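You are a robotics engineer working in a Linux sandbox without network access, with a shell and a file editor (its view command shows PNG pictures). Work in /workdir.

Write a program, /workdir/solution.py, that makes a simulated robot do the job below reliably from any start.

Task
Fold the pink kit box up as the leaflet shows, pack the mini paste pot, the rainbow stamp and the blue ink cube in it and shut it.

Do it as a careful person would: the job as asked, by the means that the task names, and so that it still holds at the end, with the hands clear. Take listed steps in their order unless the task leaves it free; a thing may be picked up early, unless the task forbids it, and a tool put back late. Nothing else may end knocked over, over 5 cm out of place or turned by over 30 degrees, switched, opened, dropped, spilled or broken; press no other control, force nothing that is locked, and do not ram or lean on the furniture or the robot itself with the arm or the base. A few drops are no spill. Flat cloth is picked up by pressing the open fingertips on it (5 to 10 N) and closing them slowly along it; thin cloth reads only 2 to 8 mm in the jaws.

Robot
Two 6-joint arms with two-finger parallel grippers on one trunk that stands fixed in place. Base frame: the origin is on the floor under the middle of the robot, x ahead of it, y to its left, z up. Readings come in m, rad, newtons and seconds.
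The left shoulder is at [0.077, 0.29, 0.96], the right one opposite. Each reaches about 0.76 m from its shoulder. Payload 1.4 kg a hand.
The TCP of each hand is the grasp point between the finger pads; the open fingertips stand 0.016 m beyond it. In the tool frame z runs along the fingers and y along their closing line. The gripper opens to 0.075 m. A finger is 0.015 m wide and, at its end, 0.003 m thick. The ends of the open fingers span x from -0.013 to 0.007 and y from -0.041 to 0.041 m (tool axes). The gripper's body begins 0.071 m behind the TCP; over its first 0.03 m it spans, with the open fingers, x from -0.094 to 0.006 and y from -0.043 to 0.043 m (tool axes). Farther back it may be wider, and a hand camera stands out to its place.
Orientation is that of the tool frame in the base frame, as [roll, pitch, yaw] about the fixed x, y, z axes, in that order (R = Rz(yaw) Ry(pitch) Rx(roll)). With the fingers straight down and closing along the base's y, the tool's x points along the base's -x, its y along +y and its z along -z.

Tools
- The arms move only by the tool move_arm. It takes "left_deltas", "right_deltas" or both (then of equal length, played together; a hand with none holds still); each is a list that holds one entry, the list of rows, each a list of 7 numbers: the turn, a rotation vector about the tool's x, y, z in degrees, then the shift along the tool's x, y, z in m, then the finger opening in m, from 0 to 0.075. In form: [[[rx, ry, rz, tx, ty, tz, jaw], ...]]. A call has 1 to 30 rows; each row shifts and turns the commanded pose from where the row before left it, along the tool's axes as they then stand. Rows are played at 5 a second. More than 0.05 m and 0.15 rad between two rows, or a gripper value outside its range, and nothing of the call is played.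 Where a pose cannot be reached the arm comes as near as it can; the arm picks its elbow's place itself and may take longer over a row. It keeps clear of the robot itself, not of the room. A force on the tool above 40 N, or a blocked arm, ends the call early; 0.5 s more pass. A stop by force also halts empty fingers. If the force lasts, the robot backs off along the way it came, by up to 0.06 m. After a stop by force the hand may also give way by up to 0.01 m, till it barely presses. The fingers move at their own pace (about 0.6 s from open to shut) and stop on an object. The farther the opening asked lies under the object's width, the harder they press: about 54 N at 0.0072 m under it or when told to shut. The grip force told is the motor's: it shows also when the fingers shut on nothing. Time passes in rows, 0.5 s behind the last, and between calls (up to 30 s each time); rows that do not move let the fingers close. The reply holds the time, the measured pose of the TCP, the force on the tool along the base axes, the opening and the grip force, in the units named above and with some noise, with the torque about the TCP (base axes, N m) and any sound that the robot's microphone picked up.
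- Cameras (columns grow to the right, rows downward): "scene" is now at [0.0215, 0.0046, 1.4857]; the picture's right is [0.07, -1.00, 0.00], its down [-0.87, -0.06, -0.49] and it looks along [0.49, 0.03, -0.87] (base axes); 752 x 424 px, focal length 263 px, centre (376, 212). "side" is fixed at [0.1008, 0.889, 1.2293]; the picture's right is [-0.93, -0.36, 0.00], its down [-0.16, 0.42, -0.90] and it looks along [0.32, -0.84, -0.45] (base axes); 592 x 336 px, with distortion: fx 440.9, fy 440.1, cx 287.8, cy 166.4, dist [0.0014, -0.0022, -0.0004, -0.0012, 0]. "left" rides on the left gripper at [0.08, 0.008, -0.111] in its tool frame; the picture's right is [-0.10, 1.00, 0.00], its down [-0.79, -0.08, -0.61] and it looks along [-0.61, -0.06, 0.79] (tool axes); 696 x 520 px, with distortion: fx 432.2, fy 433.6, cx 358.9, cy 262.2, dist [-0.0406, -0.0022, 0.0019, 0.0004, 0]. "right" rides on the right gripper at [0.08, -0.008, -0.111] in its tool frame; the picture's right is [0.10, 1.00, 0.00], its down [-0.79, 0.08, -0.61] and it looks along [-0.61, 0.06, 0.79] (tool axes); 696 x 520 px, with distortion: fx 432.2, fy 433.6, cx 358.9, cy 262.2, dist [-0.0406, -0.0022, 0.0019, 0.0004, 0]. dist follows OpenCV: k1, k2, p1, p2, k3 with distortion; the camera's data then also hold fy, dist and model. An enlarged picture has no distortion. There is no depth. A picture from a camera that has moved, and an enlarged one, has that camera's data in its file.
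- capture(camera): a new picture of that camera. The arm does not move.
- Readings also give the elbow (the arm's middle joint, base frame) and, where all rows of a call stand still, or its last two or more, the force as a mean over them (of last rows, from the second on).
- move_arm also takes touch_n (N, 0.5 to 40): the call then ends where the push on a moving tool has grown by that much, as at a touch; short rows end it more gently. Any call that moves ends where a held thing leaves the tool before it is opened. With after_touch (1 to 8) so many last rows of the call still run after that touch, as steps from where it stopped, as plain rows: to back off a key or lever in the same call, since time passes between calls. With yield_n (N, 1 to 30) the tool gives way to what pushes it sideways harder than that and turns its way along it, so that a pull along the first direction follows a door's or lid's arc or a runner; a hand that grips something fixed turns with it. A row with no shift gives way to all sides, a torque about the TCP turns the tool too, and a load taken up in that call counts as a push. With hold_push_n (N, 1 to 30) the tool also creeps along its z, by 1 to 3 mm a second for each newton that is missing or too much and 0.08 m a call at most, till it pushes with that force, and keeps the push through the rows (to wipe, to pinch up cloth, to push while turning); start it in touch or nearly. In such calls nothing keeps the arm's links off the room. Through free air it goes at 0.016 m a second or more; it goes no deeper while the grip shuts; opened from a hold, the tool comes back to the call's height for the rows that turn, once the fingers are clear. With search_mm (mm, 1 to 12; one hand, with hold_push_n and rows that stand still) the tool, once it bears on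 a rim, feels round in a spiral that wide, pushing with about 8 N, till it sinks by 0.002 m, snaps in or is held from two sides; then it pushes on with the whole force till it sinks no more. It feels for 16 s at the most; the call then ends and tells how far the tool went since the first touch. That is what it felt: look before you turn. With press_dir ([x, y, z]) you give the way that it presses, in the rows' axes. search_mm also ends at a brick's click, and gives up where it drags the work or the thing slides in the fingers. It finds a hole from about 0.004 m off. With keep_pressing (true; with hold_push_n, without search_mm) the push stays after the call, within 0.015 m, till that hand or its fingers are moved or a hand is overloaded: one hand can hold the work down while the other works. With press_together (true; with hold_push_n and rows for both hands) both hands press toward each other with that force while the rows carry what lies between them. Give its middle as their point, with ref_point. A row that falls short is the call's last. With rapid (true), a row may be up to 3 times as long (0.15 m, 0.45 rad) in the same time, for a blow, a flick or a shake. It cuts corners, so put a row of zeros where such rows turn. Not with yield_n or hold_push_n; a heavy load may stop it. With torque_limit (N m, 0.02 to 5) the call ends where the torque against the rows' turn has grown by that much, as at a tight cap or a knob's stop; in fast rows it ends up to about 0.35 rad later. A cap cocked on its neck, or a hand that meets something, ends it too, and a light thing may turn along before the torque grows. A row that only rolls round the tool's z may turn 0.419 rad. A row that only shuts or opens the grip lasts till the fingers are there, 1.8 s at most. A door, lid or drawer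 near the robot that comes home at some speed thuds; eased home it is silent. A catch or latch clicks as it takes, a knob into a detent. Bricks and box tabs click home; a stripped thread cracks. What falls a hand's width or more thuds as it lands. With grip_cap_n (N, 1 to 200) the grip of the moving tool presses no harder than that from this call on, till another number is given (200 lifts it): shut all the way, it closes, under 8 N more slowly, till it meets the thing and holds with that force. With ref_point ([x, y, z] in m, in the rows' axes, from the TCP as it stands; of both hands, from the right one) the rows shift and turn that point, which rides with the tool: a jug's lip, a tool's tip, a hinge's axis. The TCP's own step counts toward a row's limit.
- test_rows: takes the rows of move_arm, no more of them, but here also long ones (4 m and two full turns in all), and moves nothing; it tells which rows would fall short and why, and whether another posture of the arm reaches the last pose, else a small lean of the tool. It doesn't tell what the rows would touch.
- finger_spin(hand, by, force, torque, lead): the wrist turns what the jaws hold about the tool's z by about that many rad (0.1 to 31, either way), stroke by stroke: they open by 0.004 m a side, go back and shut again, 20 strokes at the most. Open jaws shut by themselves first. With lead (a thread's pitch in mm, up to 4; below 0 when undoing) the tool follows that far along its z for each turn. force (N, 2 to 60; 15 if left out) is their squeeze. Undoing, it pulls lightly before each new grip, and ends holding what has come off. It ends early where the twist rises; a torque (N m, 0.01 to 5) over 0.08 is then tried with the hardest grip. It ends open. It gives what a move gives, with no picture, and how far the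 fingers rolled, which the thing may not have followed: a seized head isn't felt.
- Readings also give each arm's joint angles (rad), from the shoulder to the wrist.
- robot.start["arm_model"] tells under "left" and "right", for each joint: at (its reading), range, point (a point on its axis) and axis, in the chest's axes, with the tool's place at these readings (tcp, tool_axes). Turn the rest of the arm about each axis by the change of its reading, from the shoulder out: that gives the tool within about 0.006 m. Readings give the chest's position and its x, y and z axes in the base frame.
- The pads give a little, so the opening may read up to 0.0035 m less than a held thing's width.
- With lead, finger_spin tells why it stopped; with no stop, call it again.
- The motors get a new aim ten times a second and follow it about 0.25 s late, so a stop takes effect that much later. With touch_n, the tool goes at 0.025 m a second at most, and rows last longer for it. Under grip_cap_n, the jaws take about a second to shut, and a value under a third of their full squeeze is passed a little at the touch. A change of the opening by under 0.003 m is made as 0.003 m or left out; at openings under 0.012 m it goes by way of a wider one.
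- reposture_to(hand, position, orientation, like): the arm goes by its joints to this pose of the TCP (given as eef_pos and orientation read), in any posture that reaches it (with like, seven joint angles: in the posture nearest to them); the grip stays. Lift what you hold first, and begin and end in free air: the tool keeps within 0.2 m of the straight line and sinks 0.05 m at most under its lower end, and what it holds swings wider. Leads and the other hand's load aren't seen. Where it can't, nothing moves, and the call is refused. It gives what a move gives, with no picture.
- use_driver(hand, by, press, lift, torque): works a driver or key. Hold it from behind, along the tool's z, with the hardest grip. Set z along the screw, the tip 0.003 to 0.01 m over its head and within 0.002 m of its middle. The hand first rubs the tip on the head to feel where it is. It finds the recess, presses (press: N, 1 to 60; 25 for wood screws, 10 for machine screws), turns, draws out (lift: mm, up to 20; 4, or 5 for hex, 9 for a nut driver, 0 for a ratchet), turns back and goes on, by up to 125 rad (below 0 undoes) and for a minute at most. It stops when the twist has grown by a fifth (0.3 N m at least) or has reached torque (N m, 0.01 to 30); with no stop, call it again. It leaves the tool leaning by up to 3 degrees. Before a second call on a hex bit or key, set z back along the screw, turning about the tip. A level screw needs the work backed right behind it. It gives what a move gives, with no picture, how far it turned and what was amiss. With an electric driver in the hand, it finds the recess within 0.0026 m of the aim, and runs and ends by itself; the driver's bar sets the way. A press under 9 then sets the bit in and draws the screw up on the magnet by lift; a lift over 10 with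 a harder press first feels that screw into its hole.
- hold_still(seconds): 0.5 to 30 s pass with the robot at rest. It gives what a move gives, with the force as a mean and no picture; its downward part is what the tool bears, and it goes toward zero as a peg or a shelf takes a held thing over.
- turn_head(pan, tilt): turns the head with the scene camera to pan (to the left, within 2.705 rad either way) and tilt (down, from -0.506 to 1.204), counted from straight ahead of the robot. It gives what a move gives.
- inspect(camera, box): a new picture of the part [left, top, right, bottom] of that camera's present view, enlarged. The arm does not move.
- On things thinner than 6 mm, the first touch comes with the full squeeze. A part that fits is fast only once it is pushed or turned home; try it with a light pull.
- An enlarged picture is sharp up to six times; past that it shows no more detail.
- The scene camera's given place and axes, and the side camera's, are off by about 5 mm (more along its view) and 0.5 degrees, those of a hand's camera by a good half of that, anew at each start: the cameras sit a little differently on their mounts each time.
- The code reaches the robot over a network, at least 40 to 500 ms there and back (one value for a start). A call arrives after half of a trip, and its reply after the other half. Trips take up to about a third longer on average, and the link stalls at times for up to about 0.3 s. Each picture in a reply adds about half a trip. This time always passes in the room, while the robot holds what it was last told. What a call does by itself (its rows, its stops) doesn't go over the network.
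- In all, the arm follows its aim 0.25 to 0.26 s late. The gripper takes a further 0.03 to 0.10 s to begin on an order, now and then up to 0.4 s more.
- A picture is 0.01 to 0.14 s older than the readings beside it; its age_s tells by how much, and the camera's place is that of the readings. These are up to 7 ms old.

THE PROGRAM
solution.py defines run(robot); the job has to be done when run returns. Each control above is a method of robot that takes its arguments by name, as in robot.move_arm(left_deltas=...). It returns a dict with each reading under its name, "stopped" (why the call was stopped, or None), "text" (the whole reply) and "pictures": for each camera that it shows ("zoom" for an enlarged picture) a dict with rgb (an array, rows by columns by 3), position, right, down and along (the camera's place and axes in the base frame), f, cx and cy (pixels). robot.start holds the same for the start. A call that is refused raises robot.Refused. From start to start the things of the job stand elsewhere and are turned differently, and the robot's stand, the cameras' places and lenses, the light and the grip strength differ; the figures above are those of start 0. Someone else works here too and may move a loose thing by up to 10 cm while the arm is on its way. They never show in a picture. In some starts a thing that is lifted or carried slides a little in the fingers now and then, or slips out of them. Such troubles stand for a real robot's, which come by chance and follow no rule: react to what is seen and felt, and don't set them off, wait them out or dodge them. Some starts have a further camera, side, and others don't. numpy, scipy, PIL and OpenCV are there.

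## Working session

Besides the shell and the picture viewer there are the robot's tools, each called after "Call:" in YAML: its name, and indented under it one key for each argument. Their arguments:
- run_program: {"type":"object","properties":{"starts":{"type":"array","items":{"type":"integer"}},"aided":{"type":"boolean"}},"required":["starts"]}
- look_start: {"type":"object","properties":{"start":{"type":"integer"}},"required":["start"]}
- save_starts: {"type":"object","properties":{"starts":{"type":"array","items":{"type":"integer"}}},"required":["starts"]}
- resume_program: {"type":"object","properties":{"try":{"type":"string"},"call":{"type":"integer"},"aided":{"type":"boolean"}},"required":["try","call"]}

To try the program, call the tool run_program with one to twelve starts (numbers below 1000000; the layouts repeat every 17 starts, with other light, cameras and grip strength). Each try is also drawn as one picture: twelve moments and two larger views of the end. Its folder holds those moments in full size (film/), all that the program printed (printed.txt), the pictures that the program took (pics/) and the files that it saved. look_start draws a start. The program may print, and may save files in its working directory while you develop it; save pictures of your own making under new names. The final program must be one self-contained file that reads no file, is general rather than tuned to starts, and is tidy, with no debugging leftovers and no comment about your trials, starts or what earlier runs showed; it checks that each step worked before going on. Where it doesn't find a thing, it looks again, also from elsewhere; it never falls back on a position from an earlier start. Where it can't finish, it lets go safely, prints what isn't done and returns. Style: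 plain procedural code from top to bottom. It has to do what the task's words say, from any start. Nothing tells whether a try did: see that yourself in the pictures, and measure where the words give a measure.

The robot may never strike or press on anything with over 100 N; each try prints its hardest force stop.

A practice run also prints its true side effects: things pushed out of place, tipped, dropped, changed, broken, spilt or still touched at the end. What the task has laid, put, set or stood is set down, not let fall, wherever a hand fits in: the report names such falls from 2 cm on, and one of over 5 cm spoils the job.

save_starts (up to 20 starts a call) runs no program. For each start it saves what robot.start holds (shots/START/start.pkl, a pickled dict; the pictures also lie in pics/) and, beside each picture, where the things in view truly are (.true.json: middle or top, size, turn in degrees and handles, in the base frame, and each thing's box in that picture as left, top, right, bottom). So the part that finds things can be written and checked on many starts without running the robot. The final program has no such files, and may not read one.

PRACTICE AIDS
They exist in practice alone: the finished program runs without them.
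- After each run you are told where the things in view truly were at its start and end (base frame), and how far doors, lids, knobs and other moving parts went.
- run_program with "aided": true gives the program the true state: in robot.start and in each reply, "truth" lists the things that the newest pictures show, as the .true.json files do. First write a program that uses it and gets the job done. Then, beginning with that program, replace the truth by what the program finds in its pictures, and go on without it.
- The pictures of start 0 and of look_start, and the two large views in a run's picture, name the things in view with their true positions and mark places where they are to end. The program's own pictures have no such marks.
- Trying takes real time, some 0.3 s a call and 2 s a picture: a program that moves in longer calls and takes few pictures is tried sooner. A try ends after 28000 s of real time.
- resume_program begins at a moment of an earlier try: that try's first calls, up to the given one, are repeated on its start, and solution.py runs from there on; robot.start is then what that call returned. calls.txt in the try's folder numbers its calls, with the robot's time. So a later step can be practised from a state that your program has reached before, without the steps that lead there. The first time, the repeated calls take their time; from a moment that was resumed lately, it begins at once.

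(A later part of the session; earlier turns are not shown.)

```bash
cd /workdir; cat dev/core.py dev/ctl.py
```

```text
import numpy as np, cv2
from scipy.optimize import least_squares
from scipy.spatial import KDTree
from scipy.spatial.distance import cdist
from scipy.spatial.transform import Rotation
H = ('left', 'right')
S = {}
X, Y, Z = np.eye(3)
DOWN = np.diag([-1., 1, -1])
class Trouble(Exception):
    """A step did not go as it should."""
# ---- poses (all of these take one or many) ---------------------------------------------
inv = np.linalg.inv
def unit(v):
    return v / np.maximum(1e-9, np.linalg.norm(v, axis=-1, keepdims=True))
def dot(a, b):
    """Scalar products along the last axis, which is kept."""
    return (a * b).sum(-1, keepdims=True)
def grid(*axes):
    """All combinations of the given values, as one flat array for each."""
    return [a.ravel() for a in np.meshgrid(*[np.array(a, float) for a in axes])]
def turns(axis, deg):
    """Rotation matrices about one axis."""
    K = np.cross(np.eye(3), unit(np.array(axis, float))); t = np.radians(deg)[..., None, None]
    return np.eye(3) + np.sin(t) * K + (1 - np.cos(t)) * (K @ K)
def poses(R, p, at=(0, 0, 0)):
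    """Poses with the rotations R whose own point `at` lies on p."""
    p = p - (R @ np.array(at, float)[..., None])[..., 0]; G = np.zeros(p.shape[:-1] + (4, 4))
    G[..., :3, :3] = R; G[..., :3, 3] = p; G[..., 3, 3] = 1
    return G
def tf(M, P):
    """Points under a pose."""
    P = np.asarray(P, float)
    return M[..., :3, :3] @ P + M[..., :3, 3] if P.ndim == 1 else P @ np.swapaxes(M[..., :3, :3], -1, -2) + M[..., None, :3, 3]
def rv(M):
    """Rotation vectors of poses."""
    return Rotation.from_matrix(M[..., :3, :3]).as_rotvec()
def Rv(v):
    """Rotation matrices of rotation vectors."""
    return Rotation.from_rotvec(v).as_matrix()
def nudge(x):
    """Poses from rotation vectors and shifts."""
    return poses(Rv(x[..., :3]), x[..., 3:6])
def moved(G, d):
    return poses(G[..., :3, :3], G[..., :3, 3] + d)
def backed(G, d):
    """Poses of a tool drawn back along its fingers."""
    return moved(G, -d * G[..., :3, 2])
def between(A, B, t, at=(0, 0, 0)):
    """The pose a share t of the way from A to B, on which the point `at` goes straight."""
    return poses(A[:3, :3] @ Rv(rv(inv(A) @ B) * t), tf(A, at) * (1 - t) + tf(B, at) * t, at)
def apart(A, B, at=(0, 0, 0)):
    """How far two poses differ: metres and degrees."""
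    return np.linalg.norm(tf(A, at) - tf(B, at)), np.degrees(np.linalg.norm(rv(inv(A) @ B)))
def nearest(P, Q):
    """How far each of the points P is from the nearest of Q."""
    return KDTree(Q).query(P)[0]
def piecemeal(function, items, *arguments):
    """Work through a long array a part at a time."""
    return np.concatenate([function(items[i:i + 1000], *arguments) for i in range(0, len(items), 1000)])
# ---- the arms' kinematics ------------------------------------------------------------------
JOINTS = [0, 1, 3, 4, 5, 6]
TIP = np.array([0.001, 0, 0.016])
WRIST = np.array([-0.044, 0, -0.166])
def make_arm(start, h):
    """An arm's record, from the model that the robot tells."""
    m = start['arm_model'][h]; chest = np.array(start['chest position'])
    a = dict(at=np.array(m['at'])[JOINTS], range=np.array(m['range'])[JOINTS], point=np.array(m['point'])[JOINTS] + chest, axis=unit(np.array(m['axis'])[JOINTS]),
             tool=poses(Rv(rv(np.array(m['tool_axes']).T)), m['tcp'] + chest), screw=np.zeros((6, 4, 4)), error=np.zeros(18))
    a['screw'][:, :3, :3] = np.cross(np.eye(3), a['axis'][:, None]); a['screw'][:, :3, 3] = np.cross(a['point'], a['axis'])
    angles, _, axes = arm_angles(a, a['tool']); a['sign'] = np.sign(dot(axes, a['axis'])[:, 0]); a['zero'] = a['at'] - a['sign'] * angles
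    a['safe'] = a['range'] + np.outer([0, 0, 0, 0, 1, 0], [0.15, -0.15]); a['safe'][2, 0] = a['zero'][2] + 0.3
    return a
def chain(a, q):
    """The tool's pose for the joint angles q, a point on each joint's axis, and the axes."""
    t = (np.asarray(q) - a['at'])[..., None, None]; M = np.eye(4) + np.sin(t) * a['screw'] + (1 - np.cos(t)) * (a['screw'] @ a['screw'])
    for i in range(1, 6): M[..., i, :, :] = M[..., i - 1, :, :] @ M[..., i, :, :]
    return M[..., 5, :, :] @ a['tool'], np.einsum('...ij,...j', M[..., :3, :3], a['point']) + M[..., :3, 3], np.einsum('...ij,...j', M[..., :3, :3], a['axis'])
def fk(a, q):
    return chain(a, q)[0]
def ik(a, G, q):
    """Joint angles near q that put the tool at G."""
    for _ in range(30):
        M, P, A = chain(a, q); e = np.r_[G[:3, 3] - M[:3, 3], 0.2 * rv(G @ inv(M))]
        if np.linalg.norm(e) < 2e-5: break
        J = np.c_[np.cross(A, M[:3, 3] - P), 0.2 * A].T; d = np.linalg.solve(J.T @ J + 1e-5 * np.eye(6), J.T @ e)
        q = q + d * min(1, 0.5 / np.abs(d).max())
    return q
def arm_angles(a, G):
    """Plain geometric angles that put the tool at the poses G, the arm's joint centres, and its axes."""
    W = tf(G, WRIST); x, z = G[..., :3, 0], G[..., :3, 2]; base = a['point'][0]
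    psi = np.arctan2(W[..., 1] - base[1], W[..., 0] - base[0]); u = np.stack([np.cos(psi), np.sin(psi), 0 * psi], -1); n = np.cross(Z, u)
    pitch = np.arctan2((z * u).sum(-1), z[..., 2]) % (2 * np.pi) - np.pi / 2
    e = np.cos(pitch)[..., None] * u - np.sin(pitch)[..., None] * Z; across = np.cross(e, n)
    shoulder = np.r_[base[:2], a['point'][1][2]] + 0.02 * u; J4 = W - 0.0742 * e; d = J4 - shoulder
    L1, L2 = np.linalg.norm(np.diff(a['point'][1:4], axis=0), axis=1); D = np.linalg.norm(d, axis=-1); dip = np.arctan2(-d[..., 2], (d * u).sum(-1))
    upper = dip - np.arccos(np.clip((L1 ** 2 + D ** 2 - L2 ** 2) / (2 * L1 * D), -1, 1)); lower = dip + np.arccos(np.clip((L2 ** 2 + D ** 2 - L1 ** 2) / (2 * L2 * D), -1, 1))
    elbow = shoulder + L1 * (np.cos(upper)[..., None] * u - np.sin(upper)[..., None] * Z)
    angles = np.stack([psi, upper, lower - upper, pitch - lower, np.arcsin(np.clip((z * n).sum(-1), -1, 1)), np.arctan2((x * np.cross(z, across)).sum(-1), (x * across).sum(-1))], -1)
    return angles, np.stack([shoulder, elbow, J4, J4 + 0.05 * across, W + 0.05 * across, W], -2), np.stack([Z + 0 * u, n, n, n, across, z], -2)
def misread(a, q, error=None):
    """How far the joints truly stand from the readings q: by an offset each, and as if the arm's foot were a little displaced."""
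    error = a['error'] if error is None else error; _, P, A = chain(a, q)
    J = np.swapaxes(np.concatenate([A, np.cross(A, a['point'][0] - P)], -1), -1, -2)
    d = np.linalg.solve(J + 1e-9 * np.eye(6), np.broadcast_to(error[6:12, None], J.shape[:-1] + (1,)))[..., 0]
    return error[:6] + d * 0.15 / np.maximum(0.15, np.abs(d).max(-1, keepdims=True))
def as_read(a, q, rounds=6):
    """The readings at which the joints truly stand at q."""
    read = q - a['error'][:6]
    for _ in range(rounds): read = q - misread(a, read)
    return read
def margin(a, q, limits='range'):
    """How far the joints stay from their limits, both truly and by their readings."""
    inside = lambda q: np.minimum(q - a[limits][:, 0], a[limits][:, 1] - q).min(-1); room = np.array(inside(q)); k = room > 0
    room[k] = np.minimum(room[k], inside(as_read(a, q[k], 1)))
    return room
def postures(h, G):
    """Joint angles for poses of a hand."""
    a = S['arm'][h]; middle = a['range'].mean(1)
    return (a['sign'] * arm_angles(a, G)[0] + a['zero'] - middle + np.pi) % (2 * np.pi) - np.pi + middle
def room(h, G):
    """How far a hand's joints stay from their limits at the poses G."""
    return margin(S['arm'][h], postures(h, G), 'safe')
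def other(h):
    return 'left' if h == 'right' else 'right'
# ---- driving the soft arms ---------------------------------------------------------------
BAND = np.radians([0.28, 1.0, 0.75, 0.6, 0.5, 0.45])  # how far friction keeps each joint from its command
PLAY = np.radians([0.11, 0.06, 0.03, 0.04, 0.06, 0.03])
FLEX = np.radians([0, 0.045, 0.03, 0.25, 0.4, 0])
STIFF = np.array([75, 75, 75, 11, 10, 8.])
def sag(a, q):
    """How far the links hang from their motors under their own weight."""
    M, P, A = chain(a, q); middles = np.array([*(P[1:4] + P[2:5]) / 2, P[5], tf(M, [-0.04, 0, -0.09])]); weights = np.array([14.4, 9.6, 4.6, 3.9, 6.9])
    torque = np.array([0] + [np.cross(weights[j - 1:] @ (middles[j - 1:] - P[j]), -Z) @ A[j] for j in range(1, 6)])
    return FLEX * torque + np.radians([0, 0, 0, 0.1, 0.07, 0.1]) * np.tanh(torque / 0.08)
def setup(robot):
    """Start the record of what is known."""
    S.update(robot=robot, arm={h: make_arm(robot.start, h) for h in H}, held={}, things={}, lie=dict.fromkeys(SIZES, 0), missing=set(SIZES), lost=set(), aloft=set(), carrying=False, seen=dict(FLAT), heard='', locked=False, again=0)
    S['balance'] = {c: white_balance(robot.start['pictures'][c]['rgb']) for c in ('scene', *H)}; take(robot.start, H)
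    for h, a in S['arm'].items(): a.update(up=BAND + PLAY, down=-BAND - PLAY, jaw=min(0.075, gap(h)), mount=inv(read_pose(robot.start, h)) @ camera_pose(robot.start['pictures'][h]))
def read_pose(reply, h):
    return poses(Rotation.from_euler('xyz', reply[h + '_orientation']).as_matrix(), np.array(reply[h + '_eef_pos']))
def take(reply, stopped=()):
    """Take in a reply's readings; the hands that were stopped are now told to stay where they are."""
    S['r'] = reply
    for h, a in S['arm'].items():
        a['read'] = ik(a, read_pose(reply, h), np.array(reply[h + '_joint angles'])[JOINTS])
        if h in stopped: a['sent'] = a['read']
        q = a['read'] + misread(a, a['read']); a['cmd'] = a['sent'] + misread(a, a['sent']); a['sag'] = sag(a, q)
        a['give'] = a['sag'] - PLAY * np.clip(2 * (a['cmd'] - q) / BAND, -1, 1); a['q'] = q + a['give']
        if h in stopped: a.update(aim=a['q'], push=np.zeros(3))
def call(control, **arguments):
    """Use one of the robot's controls, and note the sounds in its reply."""
    try: reply = getattr(S['robot'], control)(**arguments)
    except S['robot'].Refused as refusal: raise Trouble(refusal)
    S['heard'] += ' '.join(line for line in reply['text'].split('\n') if 'heard' in line); logcall(control, reply)
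    return reply
def attempt(action, *arguments):
    """Do something that may fail; says whether it went well."""
    try: action(*arguments)
    except (Trouble, ValueError, LookupError) as trouble: print('Trouble:', trouble); note(*[t.name for t in traceback.extract_tb(trouble.__traceback__)][1:]); return False
    return True
def dwell(seconds):
    take(call('hold_still', seconds=seconds))
def here(h):
    """Where a hand truly is."""
    return fk(S['arm'][h], S['arm'][h]['q'])
def aim(h):
    """Where a hand is meant to be."""
    return fk(S['arm'][h], S['arm'][h]['aim'])
def miss(h):
    """How far a hand's fingertip is from where it is meant to be."""
    return tf(here(h), TIP) - tf(aim(h), TIP)
def lag(a):
    """How far each joint trails its command."""
    return a['cmd'] + a['sag'] - a['q']
def gap(h):
    return S['r'][h + '_finger_gap']
def shortened(rows):
    """The rows with others put between them wherever a step would be too long."""
    ways = {h: np.vstack([np.r_[S['arm'][h]['sent'], 0], r]) for h, r in rows.items()}; cuts = 1
    for h, r in ways.items():
        G = fk(S['arm'][h], r[:, :6]); D = inv(G[:-1]) @ G[1:]
        cuts = np.maximum(cuts, np.maximum(np.linalg.norm(D[:, :3, 3], axis=1) / 0.045, np.linalg.norm(rv(D), axis=1) / 0.135).astype(int) + 1)
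    return {h: np.array([np.r_[q, b[6]] for a, b, n in zip(r, r[1:], cuts) for q in np.linspace(a[:6], b[:6], n + 1)[1:]]) for h, r in ways.items()}
def play(rows, **options):
    """Play rows of six joint readings and an opening for each hand; go on where the robot stops because a grip has emptied."""
    while len(next(iter(rows.values()))):
        rows = shortened(rows); deltas = {}
        for h, r in rows.items():
            a = S['arm'][h]; G = fk(a, np.vstack([a['sent'], r[:30, :6]])); D = inv(G[:-1]) @ G[1:]
            deltas[h + '_deltas'] = [np.c_[np.degrees(rv(D)), D[:, :3, 3], np.clip(r[:30, 6], 0, 0.075)].tolist()]
        try: reply = call('move_arm', **deltas, **options)
        except Trouble:
            for h in rows: S['arm'][h]['aim'] = S['arm'][h]['q']
            raise
        why = str(reply['stopped'] or ''); short = [line for line in reply['text'].split('\n') if 'out of reach' in line]
        for h, r in rows.items(): S['arm'][h].update(sent=r[:30][-1, :6], jaw=r[:30][-1, 6])
        if 'left the tool' in why and not S['carrying']:
            idle = {h: np.r_[a['sent'], a['jaw']][None] for h, a in S['arm'].items() if h not in rows}
            for h, a in S['arm'].items(): a['sent'] = ik(a, read_pose(reply, h), a['read'])
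            take(reply); rows = {h: r[int(why.split('row ')[1].split()[0]) - 1:] for h, r in rows.items()}
            if idle: play(idle)
        elif why or short: take(reply, H if why else rows); raise Trouble(why + ' '.join(short))
        else: take(reply); rows = {h: r[30:] for h, r in rows.items()}
def send(commands, **options):
    """Send lists of (joint command, opening) to the hands."""
    n = max(len(c) for c in commands.values()); rows = {}
    for h, c in commands.items():
        a = S['arm'][h]; q, jaws = map(np.array, zip(*c, *c[-1:] * (n - len(c))))
        rows[h] = np.c_[np.clip(as_read(a, q), a['range'][:, 0] + 0.004, a['range'][:, 1] - 0.004), jaws]
    play(rows, **options)
def anchor(h):
    """Give a hand its command anew as a whole pose, should the steps sent no longer add up to it."""
    a = S['arm'][h]; G = fk(a, a['sent']); turn = Rotation.from_matrix(G[:3, :3]).as_euler('xyz'); note('ANCHOR', h, np.degrees(lag(a)).round(1))
    take(call('reposture_to', hand=h, position=G[:3, 3].tolist(), orientation=turn.tolist(), like=np.insert(a['sent'], 2, 0).tolist())); note(np.degrees(lag(a)).round(1))
def grip(h, opening, newton=None):
    """Open or shut the fingers, with the force limited to `newton` from now on."""
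    send({h: [(S['arm'][h]['cmd'], opening)]}, **({} if newton is None else {'grip_cap_n': newton}))
def tip_jacobian(a, q):
    """How the fingertip moves with each joint."""
    M, P, A = chain(a, q)
    return np.cross(A, tf(M, TIP) - P).T
def lead(a, path, push):
    """Joint commands for a joint path, led by the lag from friction and by the push to be exerted (one for the end, or one for each point)."""
    middle, half = (a['up'] + a['down']) / 2, (a['up'] - a['down']) / 2; push = np.array(push, float); out = []
    drag, last = (a['drag'], a['aim']) if a['push'].any() else (np.clip((lag(a) - middle) / half, -1, 1), a['q'])
    if push.ndim == 1: push = [a['push'] + (push - a['push']) * min(1, (k + 1) / min(3, len(path))) for k in range(len(path))]
    for q, force in zip(path, push):
        drag = np.clip(drag + (q - last) / (0.12 * half), -1, 1); last = q
        out.append(q - sag(a, q) + middle + drag * half + force @ tip_jacobian(a, q) / STIFF)
    a.update(push=np.array(force), drag=drag, aim=path[-1])
    return out
def run_joints(paths, jaws={}, push={}):
    """Follow joint paths, with these openings and pushes."""
    send({h: list(zip(lead(S['arm'][h], p, push.get(h, [0, 0, 0])), np.broadcast_to(jaws.get(h, S['arm'][h]['jaw']), len(p)))) for h, p in paths.items()})
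def swing(h, stops, jaw):
    """Go through free air by way of these joint angles, and learn from it how far each joint lags."""
    a = S['arm'][h]; path = joint_path([a['aim']] + list(stops)); run_joints({h: list(path)}, {h: jaw})
    if (np.abs(lag(a)) > 1.6 * BAND + 0.01).any() and not S['arm'][other(h)]['push'].any(): attempt(anchor, h)
    d = path[-1] - path[max(0, len(path) - 3)]; e = np.clip(lag(a), -2.5 * BAND, 2.5 * BAND)
    a['up'] = a['up'] + 0.25 * (e - a['up']) * (d > BAND); a['down'] = a['down'] + 0.25 * (e - a['down']) * (d < -BAND)
    short = np.maximum(0, BAND - (a['up'] - a['down'])) / 2; a['up'] = a['up'] + short; a['down'] = a['down'] - short
def joint_path(stops, step=0.08):
    """Joint angles in small steps through the stops, with a pause at each."""
    return np.vstack([np.vstack([np.linspace(a, b, int(np.abs(b - a).max() / step) + 2)[1:], b]) for a, b in zip(stops[:-1], stops[1:])])[:-1]
def line(step=0.01, turn=5, jaws={}, push={}, **ways):
    """Straight moves of the fingertips through poses; both hands keep in step from pose to pose."""
    ways = {h: [aim(h)] + (w if isinstance(w, list) else [w]) for h, w in ways.items()}
    n = max(len(w) for w in ways.values()); ways = {h: w + w[-1:] * (n - len(w)) for h, w in ways.items()}
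    cuts = [max(1, *[int(np.ceil(max(np.array(apart(w[k - 1], w[k], TIP)) / [step, turn]) - 1e-6)) for w in ways.values()]) for k in range(1, n)]; paths = {}
    for h, w in ways.items():
        a = S['arm'][h]; G = np.array([between(w[k], w[k + 1], i / cut, TIP) for k, cut in enumerate(cuts) for i in range(1, cut + 1)]); path = [a['aim']]
        for g in G: path.append(ik(a, g, path[-1]))
        paths[h] = np.array(path[1:])
        if np.abs(fk(a, paths[h]) - G).max() > 0.003 or margin(a, paths[h]).min() < min(0, margin(a, a['aim']) - 0.005): raise Trouble('the %s hand cannot reach so far' % h)
    run_joints(paths, jaws, push)
FEW_JOINTS = [[0], [1], [2], [3], [4], [0, 1], [0, 2], [0, 3], [1, 4], [2, 4], [3, 4], [1, 2], [1, 3], [2, 3], [0, 1, 2], [0, 1, 3], [0, 2, 3], [1, 2, 4], [1, 3, 4], [2, 3, 4]]
def settle(h, within=0.0008):
    """Bring the fingertip onto its aim, moving as few joints as will do."""
    a = S['arm'][h]
    for _ in range(6):
        if np.linalg.norm(miss(h)) < within: break
        J = tip_jacobian(a, a['q']); e = a['aim'] - a['q']; tries = []
        for k in FEW_JOINTS:
            d = np.zeros(6); d[k] = np.linalg.solve(J[:, k].T @ J[:, k] + 0.0009 * np.eye(len(k)), 0.0009 * e[k] - miss(h) @ J[:, k])
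            tries.append((np.sum((J @ d + miss(h)) ** 2) + 0.0009 * np.sum((d - e) ** 2) + np.sum((0.14 * BAND[k] * J[:, k]) ** 2), d))
        d = min(tries, key=lambda t: t[0])[1]; now = lag(a)
        send({h: [(a['q'] - a['sag'] + d + np.select([d > 0, d < 0], [np.maximum(now, 0.9 * a['up']), np.minimum(now, 0.9 * a['down'])], 0.6 * now), a['jaw'])]})
```

```bash
cd /workdir; cat dev/job5.py dev/dbg.py; cat lg.sh
```

```text
# ---- the job ---------------------------------------------------------------------------------
def find_blank():
    """Bring the hands out of the way, and find the flat blank and the board; if the scene camera alone does not show where, the hands' cameras help."""
    ahead = poses(np.eye(3), np.array([0.4, 0.1, 0.74])); S['ang'] = dict(FLAT); S['scene fix'] = np.eye(4)
    for h in H: swing(h, [posture(h, REST[h])], 0.075)
    for hands, about in (((), False), ((), True), (H, False), (H, True)):
        if not about: S['B'], S['board'] = ahead, moved(ahead, 0.2 * X)
        S['scene'] = call('capture', camera='scene')['pictures']['scene']; views = [prepare('scene', S['scene'], camera_pose(S['scene']))] + [hand_view(h) for h in hands]
        S['board'] = S['B'] = search_box(views, S['B'] @ poses(turns(Z, 180), 0.15 * Y), 0.3, 40) if about else search_box(views, S['B'], 0.3, 180)
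        v = scene_view(tf(S['B'], np.c_[tuple(grid([-0.2, 0.2], [-0.4, 0.42], [0]))])); given = v['M']; S['B'] = slide_to_fit([v], S['B'], FLAT, 0.008)
        if fit_camera(v, 0.02, 0.03, (8, 4, 2, 2)) is not None: break
    else: raise Trouble('the flat blank is not to be seen')
    lift = given[:3, 3] - v['M'][:3, 3]; v['M'] = moved(v['M'], lift); S['board'] = S['B'] = moved(S['B'], lift); S['scene fix'] = v['M'] @ inv(given)
    find_board([slim(v)])
def lookouts(h, n):
    """Widely different postures, well above the board, from which a hand's camera sees the blank."""
    rng = np.random.default_rng(0); G, way = view_poses(h, S['B'][:3, 3], rng.uniform(0.23, 0.32, (len(stances(49)[0]), 1)))
    G = moved(G, rng.uniform(-1, 1, (len(G), 3)) * [0.04, 0.07, 0]); Q = postures(h, G); Q = Q[(way[:, 2] < -0.72) & (room(h, G) > 0.1) & (G[:, 2, 3] > S['B'][2, 3] + 0.09)]
    Q = Q[clearance(h, Q, 0.075, cloud(), rival_of(h)) > 0.04]; weight = [2, 2, 2, 1.5, 1.5, 1]; picked = [cdist(Q * weight, [Q.mean(0) * weight]).argmin()]
    while len(picked) < n: picked.append(cdist(Q * weight, Q[picked] * weight).min(1).argmax())
    return fk(S['arm'][h], Q[picked[:1] + sorted(picked[1:], key=lambda i: Q[i, 5])])
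def calibrate():
    """Learn how the arms truly stand, by looking at the blank with each hand's camera; a hand starts anew if the blank was moved meanwhile."""
    seen = {h: [] for h in H}; first = S['scene fix']; views = []
    for h in H:
        for _ in range(3):
            seen[h], own, a = [], [], S['arm'][h]
            for G in [REST[h], *lookouts(h, 10)]:
                try: travel(h, G, 0.075)
                except Trouble: continue
                v = hand_view(h); v['M'] = S['B'] @ inv(slide_to_fit([v], S['B'], FLAT, 0.032)) @ v['M']; weights = fit_camera(v, 0.07, 0.03, (24, 16, 8, 4, 2, 2))
                if weights is None: note('no fit'); continue
                v['M'] = inv(S['scene fix']) @ v['M']; seen[h].append((a['read'], a['give'], v['M'], weights)); own.append(slim(v)); fit_arms(seen, first)
            hands_off(); was = S['B']; fit_box([scene_view(cloud()[:-1])])
            if len(own) > 5 and apart(was, S['B'])[0] < 0.003: break
            a['error'] = np.zeros(18); take(S['r']); a['aim'] = a['q']
        else: raise Trouble('the %s camera does not see the blank' % h)
        views += own
    share = find_board([{**v, 'M': S['scene fix'] @ v['M']} for v in views]); note('board', share)
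    if share < 0.3: raise Trouble('the board is not to be seen')
    look(*H)
def get_ready():
    """Find the work and calibrate the arms on it."""
    find_blank(); calibrate()
def release(h):
    """Take a hand off whatever it holds or presses on."""
    a = S['arm'][h]
    if h in S['held']: return let_go(h)
    if a['push'].any(): press(h)
    if hand_gap(aim(h), a['jaw'], cloud()) < 0.012: grip(h, min(0.075, gap(h) + 0.02 * (gap(h) > 0.0005)), 200); leave(h)
def hands_off():
    """Ease off, set the box down, let go and bring both hands to rest."""
    for h in sorted(H, key=lambda h: h in S['held']): attempt(release, h)
    for h in sorted(H, key=lambda h: -aim(h)[2, 3]):
        if not attempt(rest, h): attempt(leave, h); attempt(rest, h)
def astray():
    """Whether the box has got far from where it is worked on; if so, it is brought back."""
    place, wall = (tray_at(np.clip(np.degrees(rv(S['B'])[2]), 5, 25)), 'front wall') if S['locked'] else (S['place'], max(SIDES, key=S['ang'].get))
    if S['held'] or S['ang']['back wall'] > 80 or (np.array(apart(S['B'], place)) < [0.04 + 0.04 * S['locked'], 12]).all(): return False
    if cleared([S['B'], place]): carry(wall, place)
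    return True
def ensure(what, done, tries, step, *arguments):
    """Do a step, take the hands away and look, until it is seen to be done; each new try goes a somewhat different way."""
    def go():
        if S['missing']: find_missing()
        elif step is start_sides or not astray(): step(*arguments)
    S['again'] = 0
    for _ in range(tries):
        if done(): break
        note('==', what); went_well = attempt(go); S['again'] += not went_well or step not in (start_sides, pack)
        if not went_well: unsure(*HINGES)
        hands_off(); attempt(look, *H)
    if not done(): raise Trouble('could not ' + what)
    mark(what)
def past(name, deg, slack=0):
    """A check that a panel stands at more than an angle; it asks for less after each try."""
    return lambda: S['ang'][name] > deg - slack * S['again']
def is_shut():
    """Whether the lid is down with its wings and flap turned in."""
    return all(S['ang'][name] > deg for name, deg in (('back wall', 82), ('lid', 86), ('flap', 45), ('left lid wing', 45), ('right lid wing', 45)))
def steps():
    """The job: what each step is to do, the check for it, how often it may be tried, and the step itself."""
    return [('give both sides their first bend', lambda: min(S['ang'][n] for n in SIDES) > 20, 14, start_sides),
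            *[('fold the ' + n, past(n, 76, 1), 4, fold_side, n) for n in SIDES],
            *[('fold the ' + n, past(n, 72, 2), 4, fold_ear, n, 145) for n in ('right front ear', 'right back ear', 'left front ear', 'left back ear')],
            ('roll and lock the front wall', lambda: S['locked'], 5, raise_front),
            *[('set the %s square' % n, past(n, 86, 2), 4, refold, n) for n in ('right back ear', 'left back ear')],
            *[('fold the ' + n, past(n, deg, 2), 4, twist, n) for n, deg in (('right lid wing', 90), ('left lid wing', 90), ('flap', 54))],
            ('pack the pot, the stamp and the cube', lambda: all(map(packed, SIZES)), 16, pack),
            ('shut the lid', is_shut, 4, shut_lid)]
def do_job(todo):
    """Work the steps off; those that cannot be done stay on the list."""
    while todo and attempt(ensure, *todo[0]): todo.pop(0)
import sys, time, pickle, copy, traceback; sys.path.insert(0, "/workdir/dev")
np.set_printoptions(precision=4, suppress=True, linewidth=200)
short = lambda n: ''.join(w[0] for w in n.split()) if n != 'flap' else 'flap'
def note(*a):
    if S.get('verbose', 1): print(*[round(float(x), 3) if isinstance(x, (float, np.floating)) else x for x in a])
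def logcall(control, reply):
    S['calls'] = S.get('calls', 0) + 1
    if control in ('capture', 'inspect'):
        S.setdefault('pics', []).append(dict(next(iter(reply['pictures'].values())))); S.setdefault('truths', []).extend(reply.get('truth') or [])
    for l in reply['text'].split('\n'):
        if 'heard' in l: print('HEARD', S['calls'], l)
    if reply['stopped']: print('STOP', S['calls'], reply['stopped'])
def from_truth(t):
    t = {a['name'].replace('pink kit box ', '').replace('lid flap', 'flap'): a for a in t}; ang = {n: t[n]['now'] for n in PANELS if n in t and 'now' in t[n]}; out = {}
    if 'pink kit box' in t:
        b = t['pink kit box']; B0 = poses(turns(Z, b['yaw']), np.array(b['centre']) - 0.001 * Z); flat = b['tilt'] == 0 and b['centre'][2] < 0.7395
        if flat: B0[2, 3] = 0.738
        ns = [n for n in PANELS if n in t and 'pivot' in t[n]]; mk = lambda x: B0 @ nudge(x * [1 - flat, 1 - flat, 1, 1, 1, 1 - flat])
        def res(x):
            F = frames(mk(x), {**S['ang'], **ang}); out = list(tf(mk(x), [0, 0, CARD / 2]) - b['centre'])
            for n in ns:
                d = tf(inv(F[PANELS[n][0]]), t[n]['pivot']) - np.r_[PANELS[n][1], CARD / 2]; c = np.cross(np.r_[PANELS[n][2], 0], Z)
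                out += list(d - c * (d @ c) * ('ear' in n or 'wing' in n))
            return np.r_[out, x * 1e-3]
        out['B'] = mk(least_squares(res, np.zeros(6)).x)
    if 'black project board' in t: b = t['black project board']; out['board'] = poses(turns(Z, b['yaw'] + 90), np.r_[b['centre'][:2], 0.738])
    for n in SIZES:
        if n in t: out[n] = poses(turns(Z, t[n]['yaw']), np.array(t[n]['centre']) - SIZES[n][2] / 2 * Z)
    return ang, {k: S.get('gauge', np.eye(4)) @ M for k, M in out.items()}
def errors(ang, M, prior, seen=SIZES):
    out = []; bad = []; tot = lambda A, n: A[n] + A.get('wall top', S['ang']['wall top']) * (n == 'inner wall')
    if 'B' in M:
        D = inv(M['B']) @ S['B']; d, r = apart(M['B'], S['B']); p = apart(M['B'], prior['B']); out.append('B %.0f/%.1f>%.0f/%.1f' % (1e3 * p[0], p[1], 1e3 * d, r))
        if d > 0.004 or r > 3: bad.append('B'); out.append('%s%s' % ((D[:3, 3] * 1e3).round().astype(int).tolist(), np.degrees(rv(D)).round().astype(int).tolist()))
    for n in ang:
        e = abs(tot(S['ang'], n) - tot(ang, n))
        if n != 'wall top' and e > 3: out.append('%s %.0f>%.0f(%.0f)' % (short(n), tot(prior['ang'], n), tot(S['ang'], n), tot(ang, n))); bad += [n] * bool(e > 7)
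    for n in SIZES:
        if n in M:
            c = [0, 0, SIZES[n][2] / 2]; d = np.linalg.norm(tf(S['things'][n], c) - tf(M[n], c)) if n in S['things'] else 1
            if d > 0.004: out.append('%s %.0f%s' % (n.split()[-1], 1e3 * d, '' if n in seen else '?')); bad += [n] * bool(d > 0.008 and n in seen)
    return ' '.join(out), bad
def snapshot():
    s = {k: v for k, v in S.items() if k not in ('robot', 'pics', 'truths', 'scene', 'r')}; s['r'] = {k: v for k, v in S['r'].items() if k not in ('pictures', 'truth')}
    if 'scene' in S: s['scene'] = {**S['scene'], 'rgb': S['scene']['rgb'].shape}
    return copy.deepcopy(s)
def restore(s, robot=None):
    S.clear(); S.update(copy.deepcopy(s), robot=robot); S.setdefault('again', 0); S.setdefault('lie', dict.fromkeys(SIZES, 0)); S.setdefault('lost', set()); S.setdefault('aloft', set()); S.setdefault('carrying', False); S['scene']['rgb'] = np.zeros(S['scene']['rgb'], np.uint8)
real_look = look
def look(*hands):
    if S.get('fake'): return list(SIZES)
    prior = snapshot(); S['pics'] = []; S['truths'] = []; seen = real_look(*hands); who = [t.name for t in traceback.extract_stack()][-4:-1]
    ang, M = from_truth(S['truths'])
    if 'gauge' not in S and 'B' in M: M = {k: S['B'] @ inv(M['B']) @ v for k, v in M.items()}
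    text, bad = errors(ang, M, prior, seen); print('LOOK', S['calls'], ''.join(h[0] for h in hands), 'H' * len(S['held']), text, 'BAD' * bool(bad))
    if S.get('dump'):
        for p in S['pics']: p['png'] = cv2.imencode('.png', p.pop('rgb'))[1]
        pickle.dump(dict(pics=S['pics'], prior=prior, ang=ang, M=M, hands=hands, who=who), open('/workdir/data/%s_%04d.pkl' % (S['dump'], S['calls']), 'wb'))
    if S.get('crutch'):
        for n in bad:
            if n == 'B': S['B'] = M[n]
            elif n in SIZES: S['things'][n] = M[n]
            else: S['ang'].update({k: ang[k] for k in ([n, 'wall top'] if n == 'inner wall' else [n]) if k in ang})
    return seen
def mark(what):
    if S.get('fake') or S.get('marked') == S['calls']: return
    S['marked'] = S['calls']; S['step'] = what; print('OK', what, S['calls'], ' '.join('%s=%.0f' % (short(n), a) for n, a in S['ang'].items() if abs(a) > 2), '%.0fs' % (time.time() - S.get('t0', 0)))
    pickle.dump(snapshot(), open('/workdir/state/%s_%d.pkl' % (S.get('dump'), S['calls']), 'wb'))
def load(robot, name):
    restore(pickle.load(open('/workdir/state/%s.pkl' % name, 'rb')), robot); S['t0'] = time.time();  S.setdefault('seen', dict(S['ang']))
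def resume(robot, name, tag, **kw):
    load(robot, name); s = name.split('_')[0].lstrip('abcdefghijklmnopqrstuvwxyz'); S.update(dump=tag + s, **kw); sys.stdout = open('/workdir/data/log_%s%s.txt' % (tag, s), 'w', buffering=1)
def angles(*cameras):
    S['truths'] = []
    for c in cameras or ['scene']: call('capture', camera=c)
    ang, M = from_truth(S['truths']); S['pics'] = []; d, r = apart(M['B'], S['B']) if 'B' in M else (0, 0)
    return ' '.join('%s=%.0f' % (short(n), a) for n, a in ang.items() if abs(a) > 2 and short(n) in S.get('show', short(n)).split()) + ' B %.0f/%.0f' % (1e3 * d, r)
def rep(h, tag=''):
    if not S.get('fake'): print(' ', tag, S['calls'], *(miss(h) * 1e3).round(0).astype(int), 'g%.1f' % (1e3 * gap(h)), angles() if tag in S.get('reps', []) else '')
def which(robot):
    import shots
    p = np.array([a for a in robot.start['truth'] if a['name'] == 'pink kit box'][0]['centre'])
    return int(np.argmin([np.linalg.norm(p - shots.truth(s)['pink kit box']['centre']) for s in range(17)]))
class Fake:
    def __init__(self, s):
        import shots; self.start = shots.start(s)
def fake(s):
    global send, settle, dwell, anchor
    import shots
    def send(cmds, **kw):
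        for h, c in cmds.items():
            a = S['arm'][h]; a['cmd'], a['jaw'] = c[-1]; a['q'] = a['aim']; S['r'][h + '_finger_gap'] = max(0.036 if kw.get('grip_cap_n') == 15 or S['carrying'] else 0.002, a['jaw'])
        S['rows'] = S.get('rows', 0) + len(c)
    settle = anchor = lambda *a, **k: None; dwell = lambda s: S.update(heard='click')
    if isinstance(s, str): load(None, s)
    else:
        S.clear(); setup(Fake(s)); S['ang'] = dict(FLAT); M = from_truth(shots.truth(s).values())[1]; S.update(B=M['B'], board=M['board'], missing=set())
        S['things'] = {n: resting(*tf(inv(S['board']), M[n][:3, 3])[:2, None], np.degrees(rv(inv(S['board']) @ M[n])[2:]))[0] for n in SIZES}
    S['fake'] = 1
def rest_of(what=None):
    names = [s[0] for s in steps()]; return steps()[names.index(S['step']) + 1 if what is None else [what in n for n in names].index(True):]
def guard(f, *a):
    try: f(*a)
    except Trouble as e: print('TROUBLE', e, [t.name for t in traceback.extract_tb(e.__traceback__)][1:]); mark('trouble')
    except Exception: traceback.print_exc(file=sys.stdout)
def begin(robot, tag, **kw):
    setup(robot); s = which(robot); sys.stdout = open('/workdir/data/log_%s%d.txt' % (tag, s), 'w', buffering=1); S.update(calls=0, dump='%s%d' % (tag, s), t0=time.time(), **kw)
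    find_blank(); calibrate(); S['truths'] = []; scene_view(cloud()[:-1]); M = from_truth(robot.start['truth'] + S['truths'])[1]; S['gauge'] = S['B'] @ inv(M['B']); D = inv(S['gauge'] @ M['board']) @ S['board']
    print('gauge', (1e3 * (S['B'] - M['B'])[:3, 3]).round(1), 'board', (1e3 * D[:3, 3]).round(1), np.degrees(rv(D)[2]).round(2), *[np.degrees(a['error'][:6]).round(1) for a in S['arm'].values()]); mark('calibrated')
#!/bin/bash
# lg.sh tag : short digest of the logs
for f in /workdir/data/log_$1*.txt; do echo "-- $(basename $f .txt)"; grep -E "BAD|Trouble|TROUBLE|STOP|HEARD|Error|gauge" $f | cut -c1-${2:-130}; grep "^OK" $f | tail -1 | cut -c1-150; done
```

```bash
cd /workdir; cat dev/geo.py
```

```text
# ---- the box: panels in the flat blank's frame (x across, y toward the lid) ------
CARD = 0.0015
SIDES = ['right side', 'left side']
FRONT = ['front wall', 'wall top', 'inner wall', 'left front ear', 'right front ear']
def both(half):
    """A symmetric outline from its right half."""
    return half + [(-x, y) for x, y in half[::-1]]
PANELS = {'floor': (None, (0, 0), (0, 1), both([(.081, -.0845), (.081, .0845)])),
          'front wall': ('floor', (0, -.0845), (0, -1), both([(.082, -.1366), (.082, -.0845)])),
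          'wall top': ('front wall', (0, -.1366), (0, -1), both([(.079, -.1413), (.079, -.1366)])),
          'inner wall': ('wall top', (0, -.1413), (0, -1), both([(.076, -.1918), (.0788, -.1413)])),
          'back wall': ('floor', (0, .0845), (0, 1), both([(.082, .0845), (.082, .1369)])),
          'lid': ('back wall', (0, .1369), (0, 1), both([(.0775, .1369), (.0775, .299)])),
          'flap': ('lid', (0, .299), (0, 1), both([(.073, .299), (.0615, .3422)]))}
for s, w in ((-1, 'left '), (1, 'right ')):
    for name, parent, at, out, shape in (
            ('side', 'floor', (.081, 0), (s, 0), [(.081, -.0826), (.1332, -.0826), (.1332, .0826), (.081, .0826)]),
            ('front ear', w + 'side', (.1075, -.0822), (0, -1), [(.0832, -.1418), (.1215, -.1418), (.1318, -.1218), (.1318, -.0822), (.0832, -.0822)]),
            ('back ear', w + 'side', (.1075, .0822), (0, 1), [(.0832, .0822), (.1318, .0822), (.1318, .119), (.1215, .139), (.0832, .139)]),
            ('lid wing', 'lid', (.0775, .218), (s, 0), [(.0775, .141), (.087, .1432), (.0955, .149), (.1045, .161), (.1222, .19), (.1222, .2758), (.0775, .2932)])):
        PANELS[w + name] = (parent, (s * at[0], at[1]), out, [(s * x, y) for x, y in shape][::s])
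def fold(name, deg):
    """The turn of a panel about its crease, in its parent's flat frame."""
    at = np.r_[PANELS[name][1], CARD / 2]
    return poses(turns(np.cross(np.r_[PANELS[name][2], 0], Z), deg), at, at)
def frames(B, ang):
    """The poses of all panels."""
    F = {'floor': B}
    for name, panel in list(PANELS.items())[1:]:
        F[name] = F[panel[0]] @ fold(name, ang[name])
    return F
def crease(name):
    """A point on a panel's crease, the way out from it and the way along it, in the flat frame."""
    out = np.r_[PANELS[name][2], 0]
    return np.r_[PANELS[name][1], CARD / 2], out, np.cross(out, Z)
def state(B=None, ang={}):
    """The box's pose and angles, with some changes."""
    return (S['B'] if B is None else B), {**S['ang'], **ang}
def panel_path(name, states):
    """A panel's poses in these states of the box."""
    return np.array([frames(B, ang)[name] for B, ang in states])
def panel(name):
    """The present pose of a panel or a loose thing."""
    return S['things'][name] if name in SIZES else frames(S['B'], S['ang'])[name]
def level(M, at=(0, 0, 0)):
    """A pose turned upright about its own point `at`."""
    return poses(turns(Z, np.degrees(np.arctan2(M[1, 0], M[0, 0]))), tf(M, at), at)
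def lying():
    """The box's pose once it is set straight down on the board."""
    return moved(level(S['B']), (S['board'] - S['B'])[2, 3] * Z)
def lifted():
    return (np.array(apart(S['B'], lying())) > [0.002, 2]).any()
def samples(shape):
    """Points along and within an outline."""
    c = np.array(shape); pts = [a + (b - a) * t for a, b in zip(c, np.roll(c, 1, 0)) for t in np.arange(0, 1, 0.009 / np.linalg.norm(b - a))]
    pts += [(x, y) for x in np.arange(c[:, 0].min() + 0.01, c[:, 0].max(), 0.013) for y in np.arange(c[:, 1].min() + 0.01, c[:, 1].max(), 0.013)
            if cv2.pointPolygonTest(np.float32(c), (x, y), True) > 0.004]
    return np.c_[pts, np.full(len(pts), CARD / 2)]
DOTS = {name: samples(panel[3]) for name, panel in PANELS.items()}
POT, STAMP, CUBE = 'mini paste pot', 'rainbow stamp', 'blue ink cube'
SIZES = {POT: (0.04, 0.04, 0.028), STAMP: (0.045, 0.035, 0.022), CUBE: (0.035, 0.035, 0.02)}
def rim(name):
    """The outline of a thing's foot."""
    return (turns(Z, np.arange(0, 360, 22.5)) @ X)[:, :2] * 0.02 if name == POT else np.array(both([(0.5, -0.5), (0.5, 0.5)])) * SIZES[name][:2]
DOTS.update({name: np.vstack([samples(rim(name)) + z * size[2] * Z for z in (0.15, 1)]) for name, size in SIZES.items()})
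DARK, WOOD, BLUE, WHITE, RED = range(5)
def tumbled(name, axis, deg):
    """The pose of a thing that has tipped over, on the spot where it would stand."""
    R = turns(axis, deg)
    return poses(R, np.abs(R[2]) @ SIZES[name] / 2 * Z, SIZES[name][2] / 2 * Z)
# the ways in which each thing may lie, upright first: its pose, the height at which its colour changes, and the colours below and above that
LIES = {POT: [(np.eye(4), 0.017, WHITE, DARK)] + [(tumbled(POT, X, deg), 0.011, DARK, WHITE) for deg in (0, 90)],
        STAMP: [(tumbled(STAMP, *turn), 0.004, RED, WOOD) for turn in ((X, 0), (X, 180), (X, 90), (Y, 90))],
        CUBE: [(tumbled(CUBE, *turn), 0.01, DARK, BLUE) for turn in ((X, 0), (X, 180), (X, 90), (X, -90), (Y, 90), (Y, -90))]}
def is_round(name, lie):
    return name == POT and lie < 2
BOARD = np.array([0.16, 0.4])
def on_board(P):
    """How far the points lie inside the board's rim."""
    return (BOARD - np.abs(tf(inv(S['board']), P)[..., :2])).min(-1)
def cloud(skip=(), B=None, ang={}):
    """Points on the box (with some angles changed, some panels left out) and on the loose things."""
    F = {**frames(S['B'] if B is None else B, {**S['ang'], **ang}), **{n: M @ LIES[n][S['lie'][n]][0] for n, M in S['things'].items()}}
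    return np.vstack([tf(F[n], DOTS[n]) for n in F if n not in skip] + [[0, 0, 0]])
# ---- clearance ---------------------------------------------------------------------
def hand_distance(P, jaw):
    """Distance (never too great) from points in the tool's frame to the gripper."""
    x, y, z = P[..., 0], np.abs(P[..., 1]), P[..., 2]; v = y - jaw / 2
    back = np.minimum(-0.729 * (x + 0.004) + 0.684 * (z - 0.016), -0.353 * (x + 0.05) + 0.936 * (z + 0.033))
    wide = np.linalg.norm(np.maximum(0, [x - 0.006, np.maximum(z - 0.016, -0.071 - z), np.maximum(-v, 0.94 * (v - np.interp(z, [-0.057, -0.013, 0.016], [0.022, 0.006, 0.003])))]), axis=0)
    finger = np.maximum(wide, np.maximum(back, -0.095 - x))
    plate = np.linalg.norm(np.maximum(0, [np.abs(x + 0.044) - 0.05, y - 0.045, np.abs(z + 0.079) - 0.009]), axis=0)
    motor = np.linalg.norm([x + 0.044, y, np.maximum(0, np.abs(z + 0.145) - 0.04)], axis=0) - 0.031
    camera = np.linalg.norm([np.maximum(0, np.abs(x - 0.03) - 0.06), y, z + 0.122], axis=0) - np.interp(x, [0.05, 0.08], [0.016, 0.024])
    return np.minimum(np.minimum(finger, plate), np.minimum(motor, camera))
def hand_gap(G, jaw, P):
    """Clearance of a gripper from the points P."""
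    return hand_distance((P - G[..., None, :3, 3]) @ G[..., :3, :3], jaw).min(-1)
HAND = np.vstack([np.linspace(a, b, 5) for s in (1, -1) for a, b in (([0.003, 0, 0.013, 0.004], [0.003, s * 0.022, -0.06, 0.004]), ([-0.003, 0, 0.013, 0.004], [-0.09, s * 0.022, -0.06, 0.004]),
                                                                     ([-0.085, s * 0.034, -0.08, 0.01], [-0.003, s * 0.034, -0.08, 0.01]))] +
                 [np.linspace([-0.044, 0, -0.1, 0.029], [-0.044, 0, -0.19, 0.029], 5), [[0.0895, 0, -0.122, 0.018], [0.05, 0, -0.122, 0.012], [0.015, 0, -0.122, 0.014]]])
SPREAD = np.outer(np.repeat([0.5, 0, -0.5, 0], [10, 5, 10, 13]), [0, 1, 0, 0])
TIPS = [0, 5, 15, 20]
def arm_balls(h, G, jaw):
    """Balls (x, y, z, radius) that cover a hand, then its arm."""
    b = HAND + SPREAD * np.asarray(jaw)[..., None, None]; centres = arm_angles(S['arm'][h], G)[1]; out = [np.concatenate([b[..., :3] @ np.swapaxes(G[..., :3, :3], -1, -2) + G[..., None, :3, 3], np.broadcast_to(HAND[:, 3:], G.shape[:-2] + (len(HAND), 1))], -1)]
    for i, n, r in ((0, 3, 0.055), (1, 6, 0.042), (2, 1, 0.04), (3, 2, 0.038), (4, 1, 0.036)):
        c = centres[..., i, None, :] + (centres[..., i + 1, None, :] - centres[..., i, None, :]) * (np.arange(1, n + 1) / n)[:, None]
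        out.append(np.concatenate([c, np.full(c.shape[:-1] + (1,), r)], -1))
    return np.concatenate(out, -2)
def swept(h, G, jaw):
    """The balls that cover an arm through a whole motion."""
    return arm_balls(h, G, jaw).reshape(-1, 4)
def beam_gap(b):
    """Clearance of balls from the beam that carries the arms."""
    return np.linalg.norm(np.maximum(0, [b[..., 0] - 0.15, b[..., 2] - 0.85, 0.798 - b[..., 2]]), axis=0) - b[..., 3]
def may_push(h, G, force):
    """Whether the robot will take the commands that make a hand push so from the poses G."""
    a = S['arm'][h]; q = postures(h, G); M, P, A = chain(a, q); sent = as_read(a, q + np.cross(A, tf(M, TIP)[..., None, :] - P) @ force / STIFF, 1)
    return beam_gap(arm_balls(h, fk(a, sent), 0.02)).min(-1) > 0.018
def room_gap(h, G, b, shy=0):
    """Clearance of an arm's balls from the robot's beam (truly, and as the robot reckons), its shoulder, the table and what stands round the board."""
    r = b[..., 3]; u, v, z = np.moveaxis(tf(inv(S['board']), b[..., :3]), -1, 0)
    off = ((fk(S['arm'][h], as_read(S['arm'][h], postures(h, G), 1)) - G) @ [0, 0, -0.07, 1])[..., None, :]
    beam = np.minimum(beam_gap(b) - 0.004, beam_gap(b + off) - 0.015 - shy)
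    leaflet = np.maximum(np.maximum(0.2 + 0.35 * z - u, z - 0.27), np.maximum(v - 0.32, -0.38 - v)) - r
    tins = np.maximum(np.maximum(0.42 - np.abs(v), z - np.where(v > 0, 0.04, 0.016)), 0.02 - u) - r
    bystanders = np.minimum(leaflet, tins)
    # where a loose thing stands, nothing else does
    for P in [M[:3, 3] for M in S['things'].values() if on_board(M[:3, 3]) < 0.02]:
        bystanders = np.maximum(bystanders, np.minimum(0.008, 0.085 - np.linalg.norm(b[..., :3] - P, axis=-1)))
    board = np.linalg.norm(np.maximum(0, [np.abs(u) - BOARD[0], np.abs(v) - BOARD[1], z]), axis=0)
    table = np.where(np.isin(np.arange(r.shape[-1]), TIPS), 1, np.minimum(board, z + 0.008) - r + 0.004)
    shoulder = np.hypot(np.linalg.norm(b[..., :2] - S['arm'][h]['point'][0, :2], axis=-1), np.maximum(0, b[..., 2] - 1.02)) - r - 0.058 - shy
    return np.minimum(np.minimum.reduce([beam, bystanders, table, v + 0.6 - r]).min(-1), shoulder[..., :len(HAND)].min(-1))
def rival_of(h):
    """The balls that cover the other arm."""
    return swept(other(h), aim(other(h)), S['arm'][other(h)]['jaw'])
def gaps(G, balls, jaw, near, rival):
    """Clearance of each pose of a motion from the points `near` (one set, or one for each pose) and from the other arm."""
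    sets = near if isinstance(near, list) else [near] * len(G); out = []
    for g, b, P, jaw in zip(G, balls, sets, np.broadcast_to(jaw, len(G))):
        close = P[np.linalg.norm(P - tf(g, [-0.02, 0, -0.08]), axis=1) < 0.17]
        out.append((min(hand_gap(g, jaw, close) if len(close) else 1, (cdist(b[-10:, :3], P[::3]) - b[-10:, 3:]).min()),
                    (cdist(b[:, :3], rival[:, :3]) - b[:, 3:] - rival[:, 3]).min() if len(rival) else 1))
    return np.array(out)
def best(h, G, jaw, cost=0, near=None, need=0.004, rival=None, tries=150):
    """Index and score of the best of the motions G (candidates by poses); the score is infinite if none will do."""
    def ease(G):
        q = postures(h, G); free = margin(S['arm'][h], q, 'safe').min(1)
        return np.where((free > 0.07) & (np.abs(np.diff(q, axis=1)).max((1, 2), initial=0) < 2), 6 * np.maximum(0, 0.35 - free), np.inf)
    if len(G) == 0: return 0, np.inf
    score = cost + piecemeal(ease, G) + 0.8 * S['again'] * np.random.default_rng(S['again']).random(len(G)); ok = np.flatnonzero(np.isfinite(score))
    ok = ok[np.argsort(score[ok])[:1500]]; balls = arm_balls(h, G[ok], jaw); fixed = room_gap(h, G[ok], balls).min(1)
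    score = score[ok] + 40 * np.maximum(0, 0.015 - fixed) + np.where(fixed < 0.003, np.inf, 0)
    near = cloud() if near is None else near; found = (0, np.inf)
    if rival is None: rival = rival_of(h)
    for n, i in enumerate(np.argsort(score)):
        if score[i] >= found[1] or (n > tries and found[1] < np.inf): break
        clear, away = gaps(G[ok[i]], balls[i], jaw, near, rival).min(0)
        total = score[i] + 100 * max(0, need + 0.008 - clear) + 40 * max(0, 0.05 - away)
        if clear >= need and away > 0.022 and total < found[1]: found = (ok[i], total)
    return found
def choose(what, h, G, *args, **kw):
    """Index of the best motion; it is trouble if there is none."""
    i, score = best(h, G, *args, **kw)
    if score == np.inf: raise Trouble('the %s hand finds no way to %s' % (h, what))
    note(what, h, '%.2f' % score)
    return i
def stances(most, step=12):
    """Rotations of a tool that leans up to `most` degrees from straight down, any way round; and their lean."""
    a, b, roll = grid(np.arange(-5, 6) * step, np.arange(-5, 6) * step, np.arange(0, 360, 30)); lean = np.hypot(a, b); k = lean <= most
    return Rv(np.radians(np.c_[a, b, 0 * a][k])) @ turns(Z, roll[k]) @ DOWN, lean[k]
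```

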